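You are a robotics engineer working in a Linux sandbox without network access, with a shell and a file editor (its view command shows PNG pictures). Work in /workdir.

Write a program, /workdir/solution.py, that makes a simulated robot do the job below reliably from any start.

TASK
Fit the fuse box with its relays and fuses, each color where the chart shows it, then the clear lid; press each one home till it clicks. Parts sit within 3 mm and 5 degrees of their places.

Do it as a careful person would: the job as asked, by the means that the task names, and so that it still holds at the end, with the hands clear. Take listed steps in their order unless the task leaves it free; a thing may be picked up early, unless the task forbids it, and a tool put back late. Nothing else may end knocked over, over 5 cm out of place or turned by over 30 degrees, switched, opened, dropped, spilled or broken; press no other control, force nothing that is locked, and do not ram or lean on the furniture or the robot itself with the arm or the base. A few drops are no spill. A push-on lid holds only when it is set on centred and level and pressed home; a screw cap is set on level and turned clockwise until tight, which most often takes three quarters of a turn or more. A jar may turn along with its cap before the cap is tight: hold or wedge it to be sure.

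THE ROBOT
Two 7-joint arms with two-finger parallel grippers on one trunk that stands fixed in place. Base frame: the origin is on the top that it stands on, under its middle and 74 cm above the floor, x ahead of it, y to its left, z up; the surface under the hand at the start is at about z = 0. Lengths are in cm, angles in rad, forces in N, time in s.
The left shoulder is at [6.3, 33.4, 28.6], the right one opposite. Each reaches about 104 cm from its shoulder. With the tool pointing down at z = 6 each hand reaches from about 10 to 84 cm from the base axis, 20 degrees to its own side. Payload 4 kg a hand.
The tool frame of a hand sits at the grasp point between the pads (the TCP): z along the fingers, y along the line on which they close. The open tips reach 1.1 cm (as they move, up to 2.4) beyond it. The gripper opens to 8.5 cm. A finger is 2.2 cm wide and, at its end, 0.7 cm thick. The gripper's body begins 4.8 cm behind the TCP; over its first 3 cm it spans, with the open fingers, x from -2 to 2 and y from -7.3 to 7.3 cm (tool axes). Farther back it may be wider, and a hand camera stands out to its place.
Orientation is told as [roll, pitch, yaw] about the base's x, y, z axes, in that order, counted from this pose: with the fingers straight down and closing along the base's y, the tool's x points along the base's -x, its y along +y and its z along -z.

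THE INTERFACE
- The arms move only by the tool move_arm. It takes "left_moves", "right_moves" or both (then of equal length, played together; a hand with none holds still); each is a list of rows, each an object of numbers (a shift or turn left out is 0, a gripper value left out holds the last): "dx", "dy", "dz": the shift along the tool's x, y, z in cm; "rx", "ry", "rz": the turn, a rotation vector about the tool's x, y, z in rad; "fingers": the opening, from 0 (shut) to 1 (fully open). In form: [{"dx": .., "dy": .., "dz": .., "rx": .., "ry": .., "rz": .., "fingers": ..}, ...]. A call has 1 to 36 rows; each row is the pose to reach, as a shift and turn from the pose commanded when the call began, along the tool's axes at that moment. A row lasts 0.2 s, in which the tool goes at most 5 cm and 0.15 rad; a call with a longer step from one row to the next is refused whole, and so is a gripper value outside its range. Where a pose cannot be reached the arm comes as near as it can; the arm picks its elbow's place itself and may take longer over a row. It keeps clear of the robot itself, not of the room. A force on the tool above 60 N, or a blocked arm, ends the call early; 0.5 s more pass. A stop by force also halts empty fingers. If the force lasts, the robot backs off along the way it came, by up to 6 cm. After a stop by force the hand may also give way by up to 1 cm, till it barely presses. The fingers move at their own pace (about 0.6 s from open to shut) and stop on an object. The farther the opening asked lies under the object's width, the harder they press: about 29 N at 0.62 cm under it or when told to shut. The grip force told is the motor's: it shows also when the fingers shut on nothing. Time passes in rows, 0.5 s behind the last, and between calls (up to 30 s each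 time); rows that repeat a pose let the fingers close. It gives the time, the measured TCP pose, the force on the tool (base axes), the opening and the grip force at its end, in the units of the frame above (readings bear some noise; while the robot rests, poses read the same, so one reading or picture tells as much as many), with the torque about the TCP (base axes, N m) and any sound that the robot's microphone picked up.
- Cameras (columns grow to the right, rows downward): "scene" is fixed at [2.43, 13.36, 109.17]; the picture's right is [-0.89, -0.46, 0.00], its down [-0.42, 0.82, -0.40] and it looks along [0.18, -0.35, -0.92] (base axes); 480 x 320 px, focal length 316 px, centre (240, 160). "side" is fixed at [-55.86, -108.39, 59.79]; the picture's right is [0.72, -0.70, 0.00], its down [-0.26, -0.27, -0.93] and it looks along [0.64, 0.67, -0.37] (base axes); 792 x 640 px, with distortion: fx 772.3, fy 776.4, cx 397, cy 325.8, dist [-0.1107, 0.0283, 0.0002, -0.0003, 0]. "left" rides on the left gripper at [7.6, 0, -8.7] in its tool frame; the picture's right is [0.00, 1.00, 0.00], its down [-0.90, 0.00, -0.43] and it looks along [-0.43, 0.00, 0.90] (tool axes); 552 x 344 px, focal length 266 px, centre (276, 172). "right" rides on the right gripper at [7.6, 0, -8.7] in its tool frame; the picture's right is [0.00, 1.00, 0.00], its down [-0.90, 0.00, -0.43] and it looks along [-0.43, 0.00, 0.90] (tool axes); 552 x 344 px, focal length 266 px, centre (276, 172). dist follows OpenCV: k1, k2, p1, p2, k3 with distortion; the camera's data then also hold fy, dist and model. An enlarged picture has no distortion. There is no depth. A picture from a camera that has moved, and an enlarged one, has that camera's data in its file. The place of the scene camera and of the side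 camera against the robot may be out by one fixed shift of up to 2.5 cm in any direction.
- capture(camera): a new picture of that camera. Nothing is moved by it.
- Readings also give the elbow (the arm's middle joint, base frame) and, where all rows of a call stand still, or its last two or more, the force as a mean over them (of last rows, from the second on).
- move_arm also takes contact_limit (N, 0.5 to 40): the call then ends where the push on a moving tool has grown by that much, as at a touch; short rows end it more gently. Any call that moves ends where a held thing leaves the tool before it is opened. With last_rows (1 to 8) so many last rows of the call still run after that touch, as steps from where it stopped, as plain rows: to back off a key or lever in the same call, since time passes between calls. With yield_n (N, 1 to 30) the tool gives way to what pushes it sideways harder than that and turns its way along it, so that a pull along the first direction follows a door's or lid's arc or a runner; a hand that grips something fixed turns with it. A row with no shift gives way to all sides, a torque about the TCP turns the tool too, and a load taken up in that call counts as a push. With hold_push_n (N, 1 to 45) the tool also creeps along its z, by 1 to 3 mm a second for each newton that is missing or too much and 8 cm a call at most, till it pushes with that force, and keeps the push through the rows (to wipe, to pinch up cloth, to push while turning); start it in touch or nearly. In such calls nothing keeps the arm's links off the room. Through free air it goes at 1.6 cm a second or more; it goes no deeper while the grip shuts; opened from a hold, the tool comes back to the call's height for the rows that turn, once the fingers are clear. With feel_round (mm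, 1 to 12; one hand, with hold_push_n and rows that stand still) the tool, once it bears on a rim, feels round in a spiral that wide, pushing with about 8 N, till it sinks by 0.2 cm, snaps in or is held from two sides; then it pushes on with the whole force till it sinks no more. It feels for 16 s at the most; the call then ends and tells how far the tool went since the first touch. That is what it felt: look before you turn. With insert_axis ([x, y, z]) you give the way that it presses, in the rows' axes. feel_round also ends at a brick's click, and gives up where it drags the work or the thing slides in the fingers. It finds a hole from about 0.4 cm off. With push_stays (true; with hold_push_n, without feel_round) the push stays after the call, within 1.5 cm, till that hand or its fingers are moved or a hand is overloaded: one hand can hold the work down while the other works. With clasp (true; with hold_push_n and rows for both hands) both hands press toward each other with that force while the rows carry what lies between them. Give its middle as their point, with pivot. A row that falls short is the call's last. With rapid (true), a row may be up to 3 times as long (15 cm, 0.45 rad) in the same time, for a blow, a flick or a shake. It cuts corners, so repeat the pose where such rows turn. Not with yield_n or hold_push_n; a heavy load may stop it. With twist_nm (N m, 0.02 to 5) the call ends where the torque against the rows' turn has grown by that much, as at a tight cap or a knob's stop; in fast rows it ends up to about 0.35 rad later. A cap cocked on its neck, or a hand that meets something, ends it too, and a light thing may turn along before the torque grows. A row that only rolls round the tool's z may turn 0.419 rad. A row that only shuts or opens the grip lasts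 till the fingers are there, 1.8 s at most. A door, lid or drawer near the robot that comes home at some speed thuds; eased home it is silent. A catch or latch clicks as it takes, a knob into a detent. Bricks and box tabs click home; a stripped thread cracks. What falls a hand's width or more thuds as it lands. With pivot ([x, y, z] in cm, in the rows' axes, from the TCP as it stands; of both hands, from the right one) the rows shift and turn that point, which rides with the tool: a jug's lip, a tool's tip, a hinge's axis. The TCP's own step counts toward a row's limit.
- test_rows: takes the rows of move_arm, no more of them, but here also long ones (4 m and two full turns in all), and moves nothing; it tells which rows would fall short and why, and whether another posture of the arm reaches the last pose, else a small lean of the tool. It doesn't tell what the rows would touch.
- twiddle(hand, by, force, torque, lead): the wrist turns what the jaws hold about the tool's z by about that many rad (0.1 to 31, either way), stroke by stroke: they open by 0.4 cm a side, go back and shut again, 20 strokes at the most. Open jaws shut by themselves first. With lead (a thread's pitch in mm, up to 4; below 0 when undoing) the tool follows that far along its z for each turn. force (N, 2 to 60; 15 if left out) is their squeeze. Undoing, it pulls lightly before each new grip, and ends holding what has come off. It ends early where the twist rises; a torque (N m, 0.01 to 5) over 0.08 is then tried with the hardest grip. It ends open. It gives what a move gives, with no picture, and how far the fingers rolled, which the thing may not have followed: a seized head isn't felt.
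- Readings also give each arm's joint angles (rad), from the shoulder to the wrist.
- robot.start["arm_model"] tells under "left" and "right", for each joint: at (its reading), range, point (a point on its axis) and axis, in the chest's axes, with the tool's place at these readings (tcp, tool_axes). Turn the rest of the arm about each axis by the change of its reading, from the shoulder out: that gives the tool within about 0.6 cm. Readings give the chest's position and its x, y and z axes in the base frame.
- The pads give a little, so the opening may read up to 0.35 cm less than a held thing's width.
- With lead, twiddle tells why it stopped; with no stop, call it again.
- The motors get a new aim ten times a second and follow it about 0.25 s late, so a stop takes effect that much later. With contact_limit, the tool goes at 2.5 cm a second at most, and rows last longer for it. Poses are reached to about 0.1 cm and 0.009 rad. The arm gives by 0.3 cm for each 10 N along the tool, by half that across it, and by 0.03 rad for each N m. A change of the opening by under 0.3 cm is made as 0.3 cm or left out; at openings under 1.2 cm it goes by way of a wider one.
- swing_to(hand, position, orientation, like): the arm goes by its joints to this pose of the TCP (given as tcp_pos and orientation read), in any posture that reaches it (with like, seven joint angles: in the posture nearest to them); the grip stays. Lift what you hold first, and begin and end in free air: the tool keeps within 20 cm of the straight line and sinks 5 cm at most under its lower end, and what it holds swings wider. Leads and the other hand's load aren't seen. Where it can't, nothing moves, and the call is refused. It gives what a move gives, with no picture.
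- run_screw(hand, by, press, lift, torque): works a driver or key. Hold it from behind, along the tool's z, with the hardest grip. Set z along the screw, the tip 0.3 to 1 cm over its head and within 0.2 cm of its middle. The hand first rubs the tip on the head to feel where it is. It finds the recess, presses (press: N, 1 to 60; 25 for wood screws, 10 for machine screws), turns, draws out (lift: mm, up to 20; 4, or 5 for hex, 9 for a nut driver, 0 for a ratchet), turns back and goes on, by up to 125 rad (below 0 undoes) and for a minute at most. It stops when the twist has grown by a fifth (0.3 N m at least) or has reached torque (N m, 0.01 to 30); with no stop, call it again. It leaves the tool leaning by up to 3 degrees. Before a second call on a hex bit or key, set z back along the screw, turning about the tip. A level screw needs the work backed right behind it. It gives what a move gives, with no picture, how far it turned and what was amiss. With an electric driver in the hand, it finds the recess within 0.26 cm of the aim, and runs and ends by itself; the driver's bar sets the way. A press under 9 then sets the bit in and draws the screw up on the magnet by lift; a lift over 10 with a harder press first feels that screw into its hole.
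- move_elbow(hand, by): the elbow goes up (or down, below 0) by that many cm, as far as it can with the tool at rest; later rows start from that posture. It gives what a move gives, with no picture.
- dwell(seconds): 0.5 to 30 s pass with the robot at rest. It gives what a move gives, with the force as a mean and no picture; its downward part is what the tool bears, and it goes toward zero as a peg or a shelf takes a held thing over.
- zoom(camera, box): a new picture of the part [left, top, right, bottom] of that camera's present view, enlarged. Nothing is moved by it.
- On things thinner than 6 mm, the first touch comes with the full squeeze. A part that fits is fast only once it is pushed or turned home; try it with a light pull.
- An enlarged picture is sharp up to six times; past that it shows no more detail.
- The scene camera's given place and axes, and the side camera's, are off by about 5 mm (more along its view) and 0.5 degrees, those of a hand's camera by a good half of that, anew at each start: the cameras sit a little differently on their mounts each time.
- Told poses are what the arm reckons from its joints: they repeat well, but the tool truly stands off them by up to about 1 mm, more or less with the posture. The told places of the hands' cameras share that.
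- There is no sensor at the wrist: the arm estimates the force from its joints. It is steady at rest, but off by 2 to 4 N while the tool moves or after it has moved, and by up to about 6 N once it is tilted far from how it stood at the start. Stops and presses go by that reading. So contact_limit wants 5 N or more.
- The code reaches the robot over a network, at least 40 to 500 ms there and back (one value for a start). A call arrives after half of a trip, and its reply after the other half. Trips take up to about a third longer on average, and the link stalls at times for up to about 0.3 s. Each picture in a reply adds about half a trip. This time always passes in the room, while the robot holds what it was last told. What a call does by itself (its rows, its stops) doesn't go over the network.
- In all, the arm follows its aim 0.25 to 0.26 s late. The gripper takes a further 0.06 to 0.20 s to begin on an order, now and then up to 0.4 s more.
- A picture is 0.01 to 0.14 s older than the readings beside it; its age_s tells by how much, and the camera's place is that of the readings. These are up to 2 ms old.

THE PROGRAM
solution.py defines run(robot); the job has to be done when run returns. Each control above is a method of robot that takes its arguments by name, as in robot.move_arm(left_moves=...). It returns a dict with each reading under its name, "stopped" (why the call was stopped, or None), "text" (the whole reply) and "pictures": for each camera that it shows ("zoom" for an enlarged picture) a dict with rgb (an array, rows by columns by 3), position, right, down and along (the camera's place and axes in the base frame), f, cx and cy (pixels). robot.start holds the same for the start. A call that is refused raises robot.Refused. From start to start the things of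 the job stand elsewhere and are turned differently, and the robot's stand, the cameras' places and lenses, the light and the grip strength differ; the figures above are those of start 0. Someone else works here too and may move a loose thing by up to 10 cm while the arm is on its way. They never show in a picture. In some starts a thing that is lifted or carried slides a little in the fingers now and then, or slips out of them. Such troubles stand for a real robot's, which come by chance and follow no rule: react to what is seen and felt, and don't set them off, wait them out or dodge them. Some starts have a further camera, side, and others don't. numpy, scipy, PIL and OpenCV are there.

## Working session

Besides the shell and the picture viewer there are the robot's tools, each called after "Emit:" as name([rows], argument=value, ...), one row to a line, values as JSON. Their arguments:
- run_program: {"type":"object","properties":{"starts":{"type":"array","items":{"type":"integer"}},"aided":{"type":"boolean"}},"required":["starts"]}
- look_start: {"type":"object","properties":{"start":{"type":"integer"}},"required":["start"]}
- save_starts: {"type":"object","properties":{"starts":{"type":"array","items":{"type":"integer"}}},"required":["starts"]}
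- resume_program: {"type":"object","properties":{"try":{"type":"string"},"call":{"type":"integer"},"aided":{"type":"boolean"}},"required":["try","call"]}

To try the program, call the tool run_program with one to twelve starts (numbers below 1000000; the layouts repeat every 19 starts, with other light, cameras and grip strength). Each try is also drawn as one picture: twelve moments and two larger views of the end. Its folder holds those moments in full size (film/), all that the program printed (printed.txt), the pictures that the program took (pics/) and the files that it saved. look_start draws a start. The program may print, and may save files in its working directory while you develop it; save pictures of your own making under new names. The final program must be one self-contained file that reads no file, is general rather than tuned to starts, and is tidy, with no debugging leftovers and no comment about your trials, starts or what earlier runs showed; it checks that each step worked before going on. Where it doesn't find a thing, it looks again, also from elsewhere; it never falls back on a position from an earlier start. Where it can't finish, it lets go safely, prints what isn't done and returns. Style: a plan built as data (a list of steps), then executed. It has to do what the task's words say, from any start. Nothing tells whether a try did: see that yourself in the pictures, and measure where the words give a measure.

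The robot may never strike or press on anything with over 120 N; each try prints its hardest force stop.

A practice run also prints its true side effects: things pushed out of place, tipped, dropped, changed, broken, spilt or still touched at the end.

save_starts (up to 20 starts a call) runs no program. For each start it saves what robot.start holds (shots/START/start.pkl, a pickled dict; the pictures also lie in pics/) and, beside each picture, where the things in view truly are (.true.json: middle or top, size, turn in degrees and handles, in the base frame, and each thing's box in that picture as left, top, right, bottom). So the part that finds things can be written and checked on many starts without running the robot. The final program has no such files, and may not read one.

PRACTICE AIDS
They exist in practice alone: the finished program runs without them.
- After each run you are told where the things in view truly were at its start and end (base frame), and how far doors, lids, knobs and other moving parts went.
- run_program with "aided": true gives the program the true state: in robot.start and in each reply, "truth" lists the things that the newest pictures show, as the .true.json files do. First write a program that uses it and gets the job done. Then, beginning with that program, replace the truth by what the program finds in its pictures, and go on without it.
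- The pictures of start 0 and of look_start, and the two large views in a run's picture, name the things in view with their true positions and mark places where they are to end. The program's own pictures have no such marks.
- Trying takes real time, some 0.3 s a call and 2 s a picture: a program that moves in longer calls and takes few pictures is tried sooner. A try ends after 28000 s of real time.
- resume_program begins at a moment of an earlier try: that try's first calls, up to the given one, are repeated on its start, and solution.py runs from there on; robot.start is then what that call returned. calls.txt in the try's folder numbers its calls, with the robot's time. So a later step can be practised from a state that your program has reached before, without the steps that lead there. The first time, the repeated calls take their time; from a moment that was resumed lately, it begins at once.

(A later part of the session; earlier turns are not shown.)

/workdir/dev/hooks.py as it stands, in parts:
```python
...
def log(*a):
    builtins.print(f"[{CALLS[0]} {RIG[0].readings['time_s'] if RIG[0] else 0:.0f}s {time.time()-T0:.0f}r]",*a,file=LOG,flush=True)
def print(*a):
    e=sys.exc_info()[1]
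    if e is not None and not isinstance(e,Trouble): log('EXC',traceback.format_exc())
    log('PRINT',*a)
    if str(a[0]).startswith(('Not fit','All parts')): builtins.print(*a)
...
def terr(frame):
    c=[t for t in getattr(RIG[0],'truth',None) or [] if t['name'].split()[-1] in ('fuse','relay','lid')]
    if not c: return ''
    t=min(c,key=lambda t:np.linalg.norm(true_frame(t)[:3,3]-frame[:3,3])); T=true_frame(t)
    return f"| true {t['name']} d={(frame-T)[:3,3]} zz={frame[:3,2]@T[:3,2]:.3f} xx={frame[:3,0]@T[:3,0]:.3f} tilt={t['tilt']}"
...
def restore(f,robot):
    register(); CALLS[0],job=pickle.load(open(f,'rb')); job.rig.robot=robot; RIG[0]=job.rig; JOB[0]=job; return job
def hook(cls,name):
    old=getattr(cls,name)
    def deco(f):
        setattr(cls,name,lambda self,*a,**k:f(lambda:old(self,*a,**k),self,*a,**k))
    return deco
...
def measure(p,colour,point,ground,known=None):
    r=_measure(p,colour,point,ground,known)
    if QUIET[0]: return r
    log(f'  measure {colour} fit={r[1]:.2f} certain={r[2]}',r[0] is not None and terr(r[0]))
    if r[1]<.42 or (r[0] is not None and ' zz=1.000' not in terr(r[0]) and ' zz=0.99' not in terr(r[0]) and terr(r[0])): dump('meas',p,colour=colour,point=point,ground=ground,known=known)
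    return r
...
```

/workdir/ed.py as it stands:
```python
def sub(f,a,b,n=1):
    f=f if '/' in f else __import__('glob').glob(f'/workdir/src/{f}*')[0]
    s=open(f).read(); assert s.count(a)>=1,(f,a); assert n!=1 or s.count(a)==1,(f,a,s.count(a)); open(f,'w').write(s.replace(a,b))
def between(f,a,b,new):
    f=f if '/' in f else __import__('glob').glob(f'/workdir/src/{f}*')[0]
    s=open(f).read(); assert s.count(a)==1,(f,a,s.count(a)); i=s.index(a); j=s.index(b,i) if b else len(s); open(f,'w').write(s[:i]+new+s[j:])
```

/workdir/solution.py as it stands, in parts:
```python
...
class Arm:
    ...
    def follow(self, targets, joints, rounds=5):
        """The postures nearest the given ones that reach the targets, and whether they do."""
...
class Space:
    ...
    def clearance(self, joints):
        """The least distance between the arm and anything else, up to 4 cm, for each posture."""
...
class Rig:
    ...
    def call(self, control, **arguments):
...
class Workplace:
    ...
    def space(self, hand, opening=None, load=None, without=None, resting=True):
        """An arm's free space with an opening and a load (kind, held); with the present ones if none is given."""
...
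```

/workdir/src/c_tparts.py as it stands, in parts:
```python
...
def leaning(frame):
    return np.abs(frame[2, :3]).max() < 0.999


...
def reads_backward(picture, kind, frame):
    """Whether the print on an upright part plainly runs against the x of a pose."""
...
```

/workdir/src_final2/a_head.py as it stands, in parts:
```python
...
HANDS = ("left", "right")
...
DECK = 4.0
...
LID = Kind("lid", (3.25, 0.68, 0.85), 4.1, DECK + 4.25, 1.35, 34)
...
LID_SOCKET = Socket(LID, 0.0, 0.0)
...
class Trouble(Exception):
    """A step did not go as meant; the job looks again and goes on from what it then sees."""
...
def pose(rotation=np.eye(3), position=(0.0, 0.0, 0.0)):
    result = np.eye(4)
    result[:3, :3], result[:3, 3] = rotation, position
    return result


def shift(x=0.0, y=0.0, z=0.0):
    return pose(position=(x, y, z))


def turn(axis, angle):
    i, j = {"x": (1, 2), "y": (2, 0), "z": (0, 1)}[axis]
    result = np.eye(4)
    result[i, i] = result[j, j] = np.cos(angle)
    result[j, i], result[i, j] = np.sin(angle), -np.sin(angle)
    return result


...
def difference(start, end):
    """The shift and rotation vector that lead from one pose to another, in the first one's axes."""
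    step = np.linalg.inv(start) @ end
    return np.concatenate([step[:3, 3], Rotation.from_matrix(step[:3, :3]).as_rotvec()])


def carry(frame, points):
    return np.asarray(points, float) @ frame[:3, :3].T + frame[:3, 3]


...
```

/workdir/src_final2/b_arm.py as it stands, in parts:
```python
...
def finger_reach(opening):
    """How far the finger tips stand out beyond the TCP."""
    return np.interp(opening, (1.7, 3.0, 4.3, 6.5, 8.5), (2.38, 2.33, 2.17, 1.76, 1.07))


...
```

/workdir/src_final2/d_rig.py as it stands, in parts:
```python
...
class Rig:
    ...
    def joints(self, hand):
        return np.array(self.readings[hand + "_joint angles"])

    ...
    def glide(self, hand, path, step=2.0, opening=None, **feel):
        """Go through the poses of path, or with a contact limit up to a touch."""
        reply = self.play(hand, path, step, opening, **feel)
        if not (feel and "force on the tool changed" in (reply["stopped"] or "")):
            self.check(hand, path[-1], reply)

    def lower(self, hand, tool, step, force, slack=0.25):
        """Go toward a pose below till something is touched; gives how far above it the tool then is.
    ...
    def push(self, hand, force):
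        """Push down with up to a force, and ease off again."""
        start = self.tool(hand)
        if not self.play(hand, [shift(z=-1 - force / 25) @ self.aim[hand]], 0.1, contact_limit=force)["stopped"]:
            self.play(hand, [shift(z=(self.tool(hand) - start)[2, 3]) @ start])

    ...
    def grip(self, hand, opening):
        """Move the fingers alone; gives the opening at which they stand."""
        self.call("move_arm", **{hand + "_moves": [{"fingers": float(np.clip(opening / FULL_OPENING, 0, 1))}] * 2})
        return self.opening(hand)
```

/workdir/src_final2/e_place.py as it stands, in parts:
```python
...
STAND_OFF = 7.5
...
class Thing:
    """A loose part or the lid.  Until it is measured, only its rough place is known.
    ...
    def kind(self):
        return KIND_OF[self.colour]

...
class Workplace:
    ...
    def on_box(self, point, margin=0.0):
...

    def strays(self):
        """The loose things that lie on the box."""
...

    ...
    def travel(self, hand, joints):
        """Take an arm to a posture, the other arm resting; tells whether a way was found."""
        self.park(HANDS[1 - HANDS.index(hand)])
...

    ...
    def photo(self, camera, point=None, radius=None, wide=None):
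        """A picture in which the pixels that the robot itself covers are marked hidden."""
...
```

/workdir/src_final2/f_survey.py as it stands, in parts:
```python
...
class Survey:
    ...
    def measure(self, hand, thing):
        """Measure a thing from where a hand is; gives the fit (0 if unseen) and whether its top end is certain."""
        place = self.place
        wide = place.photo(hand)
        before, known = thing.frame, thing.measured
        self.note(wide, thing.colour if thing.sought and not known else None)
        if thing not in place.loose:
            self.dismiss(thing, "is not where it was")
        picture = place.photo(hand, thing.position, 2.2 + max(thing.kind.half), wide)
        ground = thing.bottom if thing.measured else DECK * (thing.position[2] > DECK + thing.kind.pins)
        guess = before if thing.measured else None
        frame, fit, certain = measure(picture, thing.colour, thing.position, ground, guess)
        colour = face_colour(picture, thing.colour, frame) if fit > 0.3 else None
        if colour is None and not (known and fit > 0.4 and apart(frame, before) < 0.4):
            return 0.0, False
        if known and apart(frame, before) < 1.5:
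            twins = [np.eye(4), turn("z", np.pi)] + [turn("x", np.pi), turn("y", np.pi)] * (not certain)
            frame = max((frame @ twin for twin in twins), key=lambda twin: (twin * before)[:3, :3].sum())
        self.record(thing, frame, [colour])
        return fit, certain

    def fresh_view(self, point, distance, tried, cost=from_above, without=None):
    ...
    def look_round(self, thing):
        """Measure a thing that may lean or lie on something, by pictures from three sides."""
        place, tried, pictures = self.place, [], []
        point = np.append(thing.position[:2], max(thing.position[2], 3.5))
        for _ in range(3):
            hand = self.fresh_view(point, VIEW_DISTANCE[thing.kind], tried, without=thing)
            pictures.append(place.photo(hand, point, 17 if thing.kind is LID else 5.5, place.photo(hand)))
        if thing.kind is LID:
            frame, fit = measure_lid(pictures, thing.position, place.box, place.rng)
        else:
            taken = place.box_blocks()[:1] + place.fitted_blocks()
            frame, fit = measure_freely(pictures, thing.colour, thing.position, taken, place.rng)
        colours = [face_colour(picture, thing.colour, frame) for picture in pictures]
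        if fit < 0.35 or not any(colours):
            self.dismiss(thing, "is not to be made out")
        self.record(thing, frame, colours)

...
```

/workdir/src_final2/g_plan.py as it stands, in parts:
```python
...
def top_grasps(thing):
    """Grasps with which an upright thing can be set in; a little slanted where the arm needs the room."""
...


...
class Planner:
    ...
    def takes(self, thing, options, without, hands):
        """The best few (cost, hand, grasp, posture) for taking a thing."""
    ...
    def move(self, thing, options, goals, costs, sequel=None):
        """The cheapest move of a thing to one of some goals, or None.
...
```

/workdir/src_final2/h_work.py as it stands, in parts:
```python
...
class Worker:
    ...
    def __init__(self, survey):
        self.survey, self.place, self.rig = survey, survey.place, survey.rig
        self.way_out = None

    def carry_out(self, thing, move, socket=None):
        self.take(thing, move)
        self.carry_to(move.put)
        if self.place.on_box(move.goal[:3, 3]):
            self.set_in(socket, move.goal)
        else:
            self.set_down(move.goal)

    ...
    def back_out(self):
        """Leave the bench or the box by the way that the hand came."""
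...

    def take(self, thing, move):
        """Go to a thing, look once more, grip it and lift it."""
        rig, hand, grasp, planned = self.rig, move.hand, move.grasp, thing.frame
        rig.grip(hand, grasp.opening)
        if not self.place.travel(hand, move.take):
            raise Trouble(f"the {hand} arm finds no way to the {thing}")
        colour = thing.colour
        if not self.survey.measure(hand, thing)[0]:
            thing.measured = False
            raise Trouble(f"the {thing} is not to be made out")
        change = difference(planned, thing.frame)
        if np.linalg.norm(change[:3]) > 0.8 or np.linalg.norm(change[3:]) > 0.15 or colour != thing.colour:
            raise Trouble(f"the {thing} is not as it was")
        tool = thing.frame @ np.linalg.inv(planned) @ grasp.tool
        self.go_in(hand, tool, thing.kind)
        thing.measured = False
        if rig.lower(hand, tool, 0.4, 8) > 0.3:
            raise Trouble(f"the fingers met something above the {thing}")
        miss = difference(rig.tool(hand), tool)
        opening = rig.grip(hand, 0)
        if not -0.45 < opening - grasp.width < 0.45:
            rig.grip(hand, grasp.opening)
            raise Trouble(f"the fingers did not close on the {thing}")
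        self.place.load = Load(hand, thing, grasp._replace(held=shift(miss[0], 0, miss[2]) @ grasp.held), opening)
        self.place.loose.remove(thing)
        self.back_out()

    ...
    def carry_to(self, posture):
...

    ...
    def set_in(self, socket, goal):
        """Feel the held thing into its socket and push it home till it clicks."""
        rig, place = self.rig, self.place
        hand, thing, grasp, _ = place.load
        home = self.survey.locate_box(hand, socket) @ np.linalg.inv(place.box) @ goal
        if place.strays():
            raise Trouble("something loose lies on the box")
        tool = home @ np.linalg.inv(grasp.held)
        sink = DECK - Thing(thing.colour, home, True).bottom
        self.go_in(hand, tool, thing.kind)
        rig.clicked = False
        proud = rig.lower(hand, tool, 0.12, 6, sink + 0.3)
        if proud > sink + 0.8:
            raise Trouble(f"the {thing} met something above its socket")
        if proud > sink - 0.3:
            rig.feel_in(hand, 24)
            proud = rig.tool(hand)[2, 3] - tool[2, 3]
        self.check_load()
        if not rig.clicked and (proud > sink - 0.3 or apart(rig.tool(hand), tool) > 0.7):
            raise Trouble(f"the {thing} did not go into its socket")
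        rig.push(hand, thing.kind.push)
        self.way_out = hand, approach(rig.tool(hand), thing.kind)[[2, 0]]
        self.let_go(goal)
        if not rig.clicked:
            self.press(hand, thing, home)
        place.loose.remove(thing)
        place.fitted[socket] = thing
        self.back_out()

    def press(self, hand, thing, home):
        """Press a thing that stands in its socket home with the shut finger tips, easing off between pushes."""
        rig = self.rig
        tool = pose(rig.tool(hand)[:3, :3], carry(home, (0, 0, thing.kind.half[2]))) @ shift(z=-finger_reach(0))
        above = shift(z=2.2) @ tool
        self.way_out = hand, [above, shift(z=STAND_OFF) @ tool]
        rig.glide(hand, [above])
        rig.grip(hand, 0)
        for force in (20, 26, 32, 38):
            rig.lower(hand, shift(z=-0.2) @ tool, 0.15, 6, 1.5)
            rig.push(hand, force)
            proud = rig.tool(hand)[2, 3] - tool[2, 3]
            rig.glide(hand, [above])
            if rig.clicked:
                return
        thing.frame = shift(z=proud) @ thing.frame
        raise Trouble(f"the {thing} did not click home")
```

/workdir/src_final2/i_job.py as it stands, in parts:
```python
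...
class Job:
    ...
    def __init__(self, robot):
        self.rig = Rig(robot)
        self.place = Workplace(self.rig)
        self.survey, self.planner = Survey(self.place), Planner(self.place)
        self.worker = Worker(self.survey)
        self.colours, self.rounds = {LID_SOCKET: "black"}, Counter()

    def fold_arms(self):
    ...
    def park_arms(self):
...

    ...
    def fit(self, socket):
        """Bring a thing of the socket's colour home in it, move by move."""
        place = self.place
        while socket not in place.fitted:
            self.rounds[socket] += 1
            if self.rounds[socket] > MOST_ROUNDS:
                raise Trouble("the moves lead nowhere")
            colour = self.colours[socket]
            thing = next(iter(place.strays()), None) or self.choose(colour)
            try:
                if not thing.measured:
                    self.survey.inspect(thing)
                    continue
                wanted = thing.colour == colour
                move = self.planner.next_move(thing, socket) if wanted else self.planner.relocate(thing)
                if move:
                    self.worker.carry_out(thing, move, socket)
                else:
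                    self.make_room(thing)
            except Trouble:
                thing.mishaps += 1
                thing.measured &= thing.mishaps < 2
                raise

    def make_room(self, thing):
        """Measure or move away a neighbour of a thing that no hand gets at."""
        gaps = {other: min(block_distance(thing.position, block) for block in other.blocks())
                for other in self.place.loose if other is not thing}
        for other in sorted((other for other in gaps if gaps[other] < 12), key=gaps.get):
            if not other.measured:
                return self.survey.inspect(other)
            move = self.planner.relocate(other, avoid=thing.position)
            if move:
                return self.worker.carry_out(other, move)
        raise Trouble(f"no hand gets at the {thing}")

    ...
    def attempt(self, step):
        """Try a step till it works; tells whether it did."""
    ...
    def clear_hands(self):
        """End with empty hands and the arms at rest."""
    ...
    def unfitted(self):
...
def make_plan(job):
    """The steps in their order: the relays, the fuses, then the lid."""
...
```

```bash
cd /workdir && python3 - <<'P'
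from ed import *
sub('f_','''            frame = max((frame @ twin for twin in twins), key=lambda twin: (twin * before)[:3, :3].sum())
''','''            frame = max((frame @ twin for twin in twins), key=lambda twin: (twin * before)[:3, :3].sum())
        if thing.kind is not LID and frame[2, 2] > 0.9 and reads_backward(picture, thing.kind, frame):
            frame = frame @ turn("z", np.pi)
''')
sub('h_','''        self.way_out = None

    def carry_out(self, thing, move, socket=None):
        self.take(thing, move)
        self.carry_to(move.put)
        if self.place.on_box(move.goal[:3, 3]):
            self.set_in(socket, move.goal)
        else:
''','''        self.way_out, self.seatings = None, {}

    def carry_out(self, thing, move, socket=None):
        """Carry out a move; it is left to be planned anew if the thing proves to face the other way."""
        planned = thing.frame
        self.come_to(thing, move)
        if thing.upright and thing.frame[:3, 0] @ planned[:3, 0] < -0.99:
            return
        self.take(thing, move, planned)
        self.carry_to(move.put)
        if self.place.on_box(move.goal[:3, 3]):
            self.set_in(socket, move.goal)
        else:
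''')
between('h_','    def take(self, thing, move):','        tool = thing.frame @ np.linalg.inv(planned)','''    def come_to(self, thing, move):
        """Bring the opened hand before a thing, and measure it once more."""
        colour = thing.colour
        self.rig.grip(move.hand, move.grasp.opening)
        if not self.place.travel(move.hand, move.take):
            raise Trouble(f"the {move.hand} arm finds no way to the {thing}")
        if not self.survey.measure(move.hand, thing)[0]:
            thing.measured = False
            raise Trouble(f"the {thing} is not to be made out")
        if colour != thing.colour:
            raise Trouble(f"the {thing} is not as it was")

    def take(self, thing, move, planned):
        """Grip a thing that still lies about as planned, and lift it."""
        rig, hand, grasp = self.rig, move.hand, move.grasp
        change = difference(planned, thing.frame)
        if np.linalg.norm(change[:3]) > 0.8 or np.linalg.norm(change[3:]) > 0.15:
            raise Trouble(f"the {thing} is not as it was")
''')
sub('h_','''        sink = DECK - Thing(thing.colour, home, True).bottom
''','''        sink = DECK - Thing(thing.colour, home, True).bottom
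        self.seatings[socket] = hand, rig.joints(hand), home
''')
sub('h_','''        if not rig.clicked:
            self.press(hand, thing, home)
''','''        if not rig.clicked:
            self.press_home(hand, thing, home)
''')
between('h_','    def press(self, hand, thing, home):',None,'''    def press(self, hand, kind, home, force):
        """Press on a thing's top with the shut finger tips and ease off; gives how far it then stood proud."""
        rig = self.rig
        tool = pose(rig.tool(hand)[:3, :3], carry(home, (0, 0, kind.half[2]))) @ shift(z=-finger_reach(0))
        above = shift(z=2.2) @ tool
        self.way_out = hand, [above, shift(z=STAND_OFF) @ tool]
        rig.glide(hand, [above])
        rig.grip(hand, 0)
        rig.lower(hand, shift(z=-0.2) @ tool, 0.15, 6, 1.5)
        rig.push(hand, force)
        proud = rig.tool(hand)[2, 3] - tool[2, 3]
        rig.glide(hand, [above])
        return proud

    def press_home(self, hand, thing, home):
        """Press a thing that stands in its socket ever harder till it clicks."""
        for force in (20, 26, 32, 38):
            proud = self.press(hand, thing.kind, home, force)
            if self.rig.clicked:
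                return
        thing.frame = shift(z=proud) @ thing.frame
        raise Trouble(f"the {thing} did not click home")

    def press_again(self, socket):
        """Press on a fitted part once more, coming as when it was set in."""
        hand, posture, home = self.seatings[socket]
        self.rig.grip(hand, 0)
        if self.place.travel(hand, posture):
            self.press(hand, socket.kind, home, socket.kind.push)
            self.back_out()
''')
sub('i_','''        self.colours, self.rounds = {LID_SOCKET: "black"}, Counter()
''','''        self.colours, self.rounds, self.jolted = {LID_SOCKET: "black"}, Counter(), []
''')
sub('i_','''                wanted = thing.colour == colour
''','''                if thing.kind is LID:
                    self.mind_jolts(thing)
                wanted = thing.colour == colour
''')
sub('i_','''    def make_room(self, thing):''','''    def mind_jolts(self, lid):
        """If the lid has come down on the fitted parts, press them home again once it is off."""
        if lid in self.place.strays() or leaning(lid.frame):
            self.jolted = list(self.place.fitted)
        else:
            while self.jolted:
                self.worker.press_again(self.jolted.pop())

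    def make_room(self, thing):''')
P
cat > dev/r7.py <<'P'
def run(robot):
    job=restore('/workdir/runs/026_start77/state0775.pkl',robot); CALLS[0]=795
    rig,place=job.rig,job.place
    rig.readings=robot.start; rig.aim={h:rig.tool(h) for h in HANDS}
    job.jolted=[]; job.worker.seatings={}
    place.loose=[t for t in place.loose if t.kind is not LID]
    fitted=dict(place.fitted)
    for so,t in fitted.items():
        place.fitted={k:v for k,v in fitted.items() if k is not so}
        c,hand,g,q=job.planner.takes(t,top_grasps(t),t,HANDS)[0]
        job.worker.seatings[so]=hand,q,job.survey.boxes[hand]@np.linalg.inv(place.box)@t.frame
    place.fitted=fitted
    def tilts(tag):
        place.photo('scene')
        log(tag,[(t['name'],t['centre'],t['tilt']) for t in getattr(rig,'truth',[]) if t['name'].split()[-1] in('fuse','relay') and t['tilt']>=1])
    @hook(Worker,'press_again')
    def _(old,self,so):
        log('AGAIN',so.kind.name,so.x,so.y); old()
        if (so.x,so.y)==(-7.2,0) or len(job.jolted) in(0,13): job.park_arms(); tilts('TILTS')
    job.attempt(make_plan(job)[-1]); job.clear_hands(); tilts('END'); print('Not fitted',job.unfitted())
P
./mk dev/hooks.py dev/r7.py && sed -n 793,797p runs/026_start77/calls.txt; sed -n 303,312p runs/026_start77/log.txt | cut -c1-200; head -3 runs/026_start77/calls.txt
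```

```text
793 2113.2 s move_arm
794 2113.6 s capture
795 2114.3 s capture
796 2117.8 s swing_to
797 2120.9 s swing_to
[775 2073s 1482r] STEP fit the lid
[778 2076s 1486r]   measure black fit=0.68 certain=True | true clear lid d=[-0.04  0.06  0.  ] zz=1.000 xx=-1.000 tilt=0
[778 2076s 1486r] MOVE lid [39.56 17.26  4.95] left -> [23.8  -8.15  8.25] up cost 1.4 slant 0.00 w 1.36
[782 2082s 1490r]   measure black fit=0.66 certain=True | true clear lid d=[-0.06 -0.16  0.  ] zz=1.000 xx=-1.000 tilt=0
[784 2092s 1493r]   lower 8 h=-0.04 calls=1
[785 2094s 1494r]   grip 1.39
[793 2113s 1506r]   grip 0.0
[795 2113s 1507r] DROP lid [21.54 -7.9  23.2 ] -> [([-1.9, -7.8, 5.6], 22)]
[795 2113s 1507r] PRINT fit the lid: forced drop
[818 2139s 1529r]   note black new [('gray', 12.4, 5.2, 1.4)] gone [] moved []
1 1.2 s move_arm
2 2.8 s move_arm
3 9.5 s swing_to
```

Emit:
resume_program(try="runs/026_start77", call=795, aided=true)

```text
start 77: the program ran to its end; ended at 2765 s after 271 calls; force stops 0; side effects: none; picture: runs/030_start77/film.png
truly, at the start (base frame, cm): green fuse middle [24.0, -48.6, 0.7], turned -20.0 degrees; pink fuse middle [2.3, -21.5, 0.7], turned -64.0 degrees; red fuse middle [28.9, -27.5, 0.7], turned 75.0 degrees; blue fuse middle [40.5, -47.6, 0.7], turned 118.0 degrees; yellow fuse middle [14.7, -20.4, 0.7], turned -116.0 degrees; blue fuse middle [32.8, -34.9, 0.7], turned 170.0 degrees; pink fuse middle [19.6, -36.4, 0.7], turned 43.0 degrees; yellow fuse middle [34.7, -10.7, 0.7], turned 177.0 degrees; red fuse middle [20.9, -41.7, 0.7], turned -61.0 degrees; green fuse middle [31.0, -54.9, 0.7], turned 69.0 degrees; gray relay middle [2.3, 17.6, 1.2], turned 20.0 degrees; orange relay middle [12.1, -15.2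, 1.2], turned -30.0 degrees; white relay middle [17.0, 21.9, 1.2], turned 124.0 degrees; gray relay middle [7.1, 8.0, 1.2], turned -105.0 degrees; clear lid middle [39.6, 17.2, 2.9], turned -95.0 degrees; fuse chart middle [48.2, -17.8, 13.3], turned -93.0 degrees
truly, at the end (base frame, cm): green fuse middle [23.8, -0.8, 4.2], turned -90.0 degrees; pink fuse middle [23.8, -4.4, 4.2], turned -90.0 degrees; red fuse middle [23.8, -8.0, 4.2], turned -90.0 degrees; blue fuse middle [19.4, -0.8, 4.2], turned -90.0 degrees; yellow fuse middle [19.4, -8.0, 4.2], turned -90.0 degrees; blue fuse middle [23.8, -11.6, 4.2], turned -90.0 degrees; pink fuse middle [19.4, -4.4, 4.2], turned -90.0 degrees; red fuse middle [19.4, -11.6, 4.2], turned -90.0 degrees; green fuse middle [19.4, -15.2, 4.2], turned -90.0 degrees; gray relay middle [28.5, -15.2, 4.8], turned -90.0 degrees; orange relay middle [28.5, -5.6, 4.8], turned -90.0 degrees; white relay middle [28.5, -10.4, 4.8], turned -90.0 degrees; gray relay middle [28.5, -0.8, 4.8], turned -90.0 degrees; clear lid middle [24.0, -8.0, 6.2], turned -90.0 degrees
Not fitted []
```

```bash
cd /workdir && cut -c1-420 runs/030_start77/log.txt
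```

```text
[795 2122s 1203r] STEP fit the lid
[822 2155s 1230r]   note black new [('gray', 14.8, 5.7, 1.4)] gone [] moved []
[833 2180s 1247r]   note black new [] gone [('red', -10.5, 23.3, 0.8)] moved []
[894 2343s 1346r]   note black new [] gone [('gray', 14.7, 6.3, 1.4)] moved []
[895 2343s 1347r]   measure black fit=0.44 certain=True | true red fuse d=[0.17 0.91 4.65] zz=0.999 xx=-1.000 tilt=2
[904 2357s 1362r]   LID fit=0.76 [ 18.02 -12.92   8.59] [ 0.22 -0.18  0.96] [ 18.47 -12.54   6.63] [([18.4, -12.4, 6.5], 17)]
[904 2357s 1363r] MOVE lid [ 18.02 -12.92   8.59] right -> [27.   18.    4.95] up cost 5.0 slant 0.33 w 1.36
[908 2370s 1372r]   measure black fit=0.58 certain=True | true clear lid d=[-0.41 -0.77  0.  ] zz=0.959 xx=0.976 tilt=17
[908 2370s 1372r]   COLOUR black -> None
[910 2380s 1377r]   lower 8 h=-0.02 calls=1
[911 2381s 1378r]   grip 1.39
[917 2403s 1400r]   lower 5 h=0.60 calls=1
[922 2408s 1406r]   measure black fit=0.84 certain=True | true clear lid d=[ 0.03 -0.17  0.  ] zz=1.000 xx=-1.000 tilt=0
[922 2408s 1406r] AGAIN fuse 7.2 -4.4
[923 2411s 1407r]   grip 0.0
[929 2428s 1419r]   grip 0.0
[930 2432s 1421r]   lower 6 h=0.93 calls=1
[931 2436s 1424r]   heard snap
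[931 2436s 1424r]   push/feel 20 went [-0.05 -0.06  0.73] z 8.08 w 0.0 True [0.7, -0.5, 2.6] : the force on the tool changed
[936 2446s 1430r] TILTS [('pink fuse', [23.8, -4.4, 4.2], 1), ('red fuse', [23.8, -8.0, 4.3], 2), ('yellow fuse', [23.8, -15.2, 4.2], 1), ('white relay', [28.5, -10.4, 4.8], 1)]
[936 2446s 1430r] AGAIN fuse 3.6000000000000005 -4.4
[937 2448s 1432r]   grip 0.0
[941 2458s 1437r]   grip 0.0
[942 2462s 1439r]   lower 6 h=0.94 calls=1
[943 2466s 1442r]   heard snap
[943 2466s 1442r]   push/feel 20 went [0.02 0.06 0.73] z 8.09 w 0.0 True [0.4, -1.0, 2.5] : the force on the tool changed
[945 2470s 1443r] AGAIN fuse 0.0 -4.4
[946 2471s 1444r]   grip 0.0
[949 2475s 1446r]   grip 0.0
[950 2480s 1449r]   lower 6 h=0.22 calls=1
[951 2483s 1451r]   push/feel 20 went [ 0.02 -0.04  0.02] z 8.08 w 0.0 True [0.2, -1.5, 1.5] : the force on the tool changed
[953 2486s 1454r] AGAIN fuse -3.6 -4.4
[954 2487s 1455r]   grip 0.0
[957 2492s 1458r]   grip 0.0
[958 2496s 1460r]   lower 6 h=0.22 calls=1
[959 2499s 1462r]   push/feel 20 went [ 0.03 -0.04  0.01] z 8.09 w 0.0 True [1.1, -1.3, 2.3] : the force on the tool changed
[961 2502s 1464r] AGAIN fuse -7.2 -4.4
[962 2503s 1464r]   grip 0.0
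[965 2512s 1468r]   grip 0.0
[966 2516s 1471r]   lower 6 h=0.21 calls=1
[967 2519s 1472r]   push/feel 20 went [-0.05 -0.02  0.01] z 8.08 w 0.0 True [1.2, -0.4, 2.7] : the force on the tool changed
[969 2522s 1474r] AGAIN fuse 7.2 0.0
[970 2523s 1475r]   grip 0.0
[973 2535s 1480r]   grip 0.0
[974 2539s 1482r]   lower 6 h=0.26 calls=1
[975 2542s 1484r]   push/feel 20 went [-0.01 -0.01  0.02] z 8.12 w 0.0 True [-0.2, 0.0, 3.8] : the force on the tool changed
[977 2546s 1485r] AGAIN fuse 3.6000000000000005 0.0
[978 2547s 1486r]   grip 0.0
[981 2554s 1490r]   grip 0.0
[982 2559s 1492r]   lower 6 h=0.25 calls=1
[983 2562s 1494r]   push/feel 20 went [ 0.04 -0.01  0.02] z 8.11 w 0.0 True [0.7, -1.3, 3.1] : the force on the tool changed
[985 2565s 1496r] AGAIN fuse 0.0 0.0
[986 2566s 1497r]   grip 0.0
[989 2571s 1499r]   grip 0.0
[990 2575s 1501r]   lower 6 h=0.25 calls=1
[991 2578s 1504r]   push/feel 20 went [-0.02  0.04  0.04] z 8.09 w 0.0 True [1.0, -0.4, 3.8] : the force on the tool changed
[993 2581s 1505r] AGAIN fuse -3.6 0.0
[994 2582s 1506r]   grip 0.0
[997 2587s 1508r]   grip 0.0
[998 2591s 1510r]   lower 6 h=0.23 calls=1
[999 2594s 1512r]   push/feel 20 went [ 0.02 -0.04  0.02] z 8.09 w 0.0 True [1.3, -1.2, 2.7] : the force on the tool changed
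[1001 2597s 1514r] AGAIN fuse -7.2 0.0
[1002 2598s 1514r]   grip 0.0
[1005 2605s 1517r]   grip 0.0
[1006 2610s 1519r]   lower 6 h=0.24 calls=1
[1007 2613s 1521r]   push/feel 20 went [ 0.01 -0.03  0.02] z 8.1 w 0.0 True [0.6, -2.0, 2.5] : the force on the tool changed
[1012 2626s 1528r] TILTS [('white relay', [28.5, -10.4, 4.8], 1)]
[1012 2626s 1528r] AGAIN relay 7.199999999999998 4.7
[1013 2628s 1529r]   grip 0.0
[1017 2641s 1535r]   grip 0.0
[1018 2645s 1538r]   lower 6 h=0.29 calls=1
[1019 2649s 1541r]   push/feel 22 went [0.01 0.02 0.01] z 9.03 w 0.0 True [0.1, -1.3, 2.8] : the force on the tool changed
[1021 2652s 1542r] AGAIN relay 2.3999999999999995 4.7
[1022 2653s 1543r]   grip 0.0
[1025 2658s 1546r]   grip 0.0
[1026 2662s 1549r]   lower 6 h=0.30 calls=1
[1027 2665s 1551r]   push/feel 22 went [-0.    0.02  0.01] z 9.04 w 0.0 True [-0.1, -1.3, 1.5] : the force on the tool changed
[1029 2668s 1552r] AGAIN relay -2.4000000000000004 4.7
[1030 2670s 1553r]   grip 0.0
[1033 2674s 1555r]   grip 0.0
[1034 2679s 1557r]   lower 6 h=0.30 calls=1
[1035 2682s 1559r]   push/feel 22 went [0.02 0.03 0.01] z 9.04 w 0.0 True [0.5, -0.7, 2.8] : the force on the tool changed
[1037 2685s 1561r] AGAIN relay -7.2 4.7
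[1038 2686s 1562r]   grip 0.0
[1041 2691s 1564r]   grip 0.0
[1042 2695s 1566r]   lower 6 h=0.28 calls=1
[1043 2698s 1568r]   push/feel 22 went [ 0.01  0.01 -0.  ] z 9.03 w 0.0 True [1.1, -1.4, 1.2] : the force on the tool changed
[1047 2710s 1575r] TILTS []
[1047 2710s 1575r] MOVE lid [27.43 17.63  4.95] right -> [23.8  -8.15  8.25] up cost 1.4 slant 0.00 w 1.36
[1052 2719s 1582r]   measure black fit=0.79 certain=True | true clear lid d=[-0.2  -0.05  0.  ] zz=1.000 xx=-1.000 tilt=0
[1054 2729s 1586r]   lower 8 h=0.00 calls=1
[1055 2730s 1587r]   grip 1.39
[1059 2736s 1593r]   box [0. 0.] 0.0 same | true clear lid d=[-0.04  0.08  0.01] zz=1.000 xx=-1.000 tilt=0
[1061 2750s 1602r]   lower 6 h=0.21 calls=1
[1062 2754s 1605r]   heard snap
[1062 2754s 1605r]   push/feel 34 went [0.06 0.07 0.36] z 9.98 w 1.39 True [1.2, 0.2, -4.5] ): the force on the tool change
[1064 2758s 1606r] STEP clear the hands
[1066 2764s 1610r] END []
[1066 2764s 1610r] PRINT Not fitted []
```

```bash
cd /workdir && cat > dev/r8.py <<'P'
LEFT=[1]; DR=[None]; DONE=set()
_rb=reads_backward
def reads_backward(p,kind,frame):
    r=_rb(p,kind,frame); other=_rb(p,kind,frame@turn('z',np.pi))
    log('  READ','backward' if r else 'forward' if other else 'UNREAD',terr(frame)); return r
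@hook(Worker,'press_again')
def _(old,self,so): log('AGAIN',so.kind.name,so.x,so.y); old()
@hook(Worker,'set_down')
def _(old,self,goal):
    place,rig=self.place,self.rig; hand,thing,grasp,_=place.load
    if DR[0] is None: DR[0]=np.random.default_rng(int(abs(place.box[0,3])*1e5))
    n=len(place.fitted)
    if thing.kind is LID or n in DONE: return old()
    DONE.add(n)
    if DR[0].random()>.3: return old()
    T=rig.tool(hand); rig.glide(hand,[shift(z=-3)@T]); rig.grip(hand,grasp.width+1); rig.call('dwell',seconds=.6); rig.glide(hand,[T]); rig.grip(hand,0)
    log('DROP',thing); raise Trouble('forced drop')
@hook(Worker,'set_in')
def _(old,self,socket,goal):
    place,rig=self.place,self.rig; hand,thing,grasp,_=place.load
    rng=DR[0]
    if socket.kind is not LID or not LEFT[0]: return old()
    LEFT[0]-=1; T=rig.tool(hand); amp=6
    for _ in range(30):
        t=shift(*rng.uniform(-amp,amp,2),-rng.choice([0,3,6]))@T@turn('z',rng.uniform(-1,1)*amp*.05)
        j,ok=rig.arms[hand].follow(t,rig.joints(hand))
        if ok[0] and place.space(hand).clearance(j)[0]>.1: break
    else: return old()
    rig.glide(hand,[t]); rig.grip(hand,grasp.width+1); rig.call('dwell',seconds=.6); rig.glide(hand,[T]); rig.grip(hand,0); place.photo(hand); place.photo('scene')
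    c=[x for x in getattr(rig,'truth',[]) if 'lid' in x['name']]
    log('DROP',thing,t[:3,3],'->',[(carry(np.linalg.inv(place.box),x['centre']).round(1).tolist(),x['tilt']) for x in c])
    raise Trouble('forced drop')
P
./mk dev/hooks.py dev/r8.py
```

```text
(no output)
```

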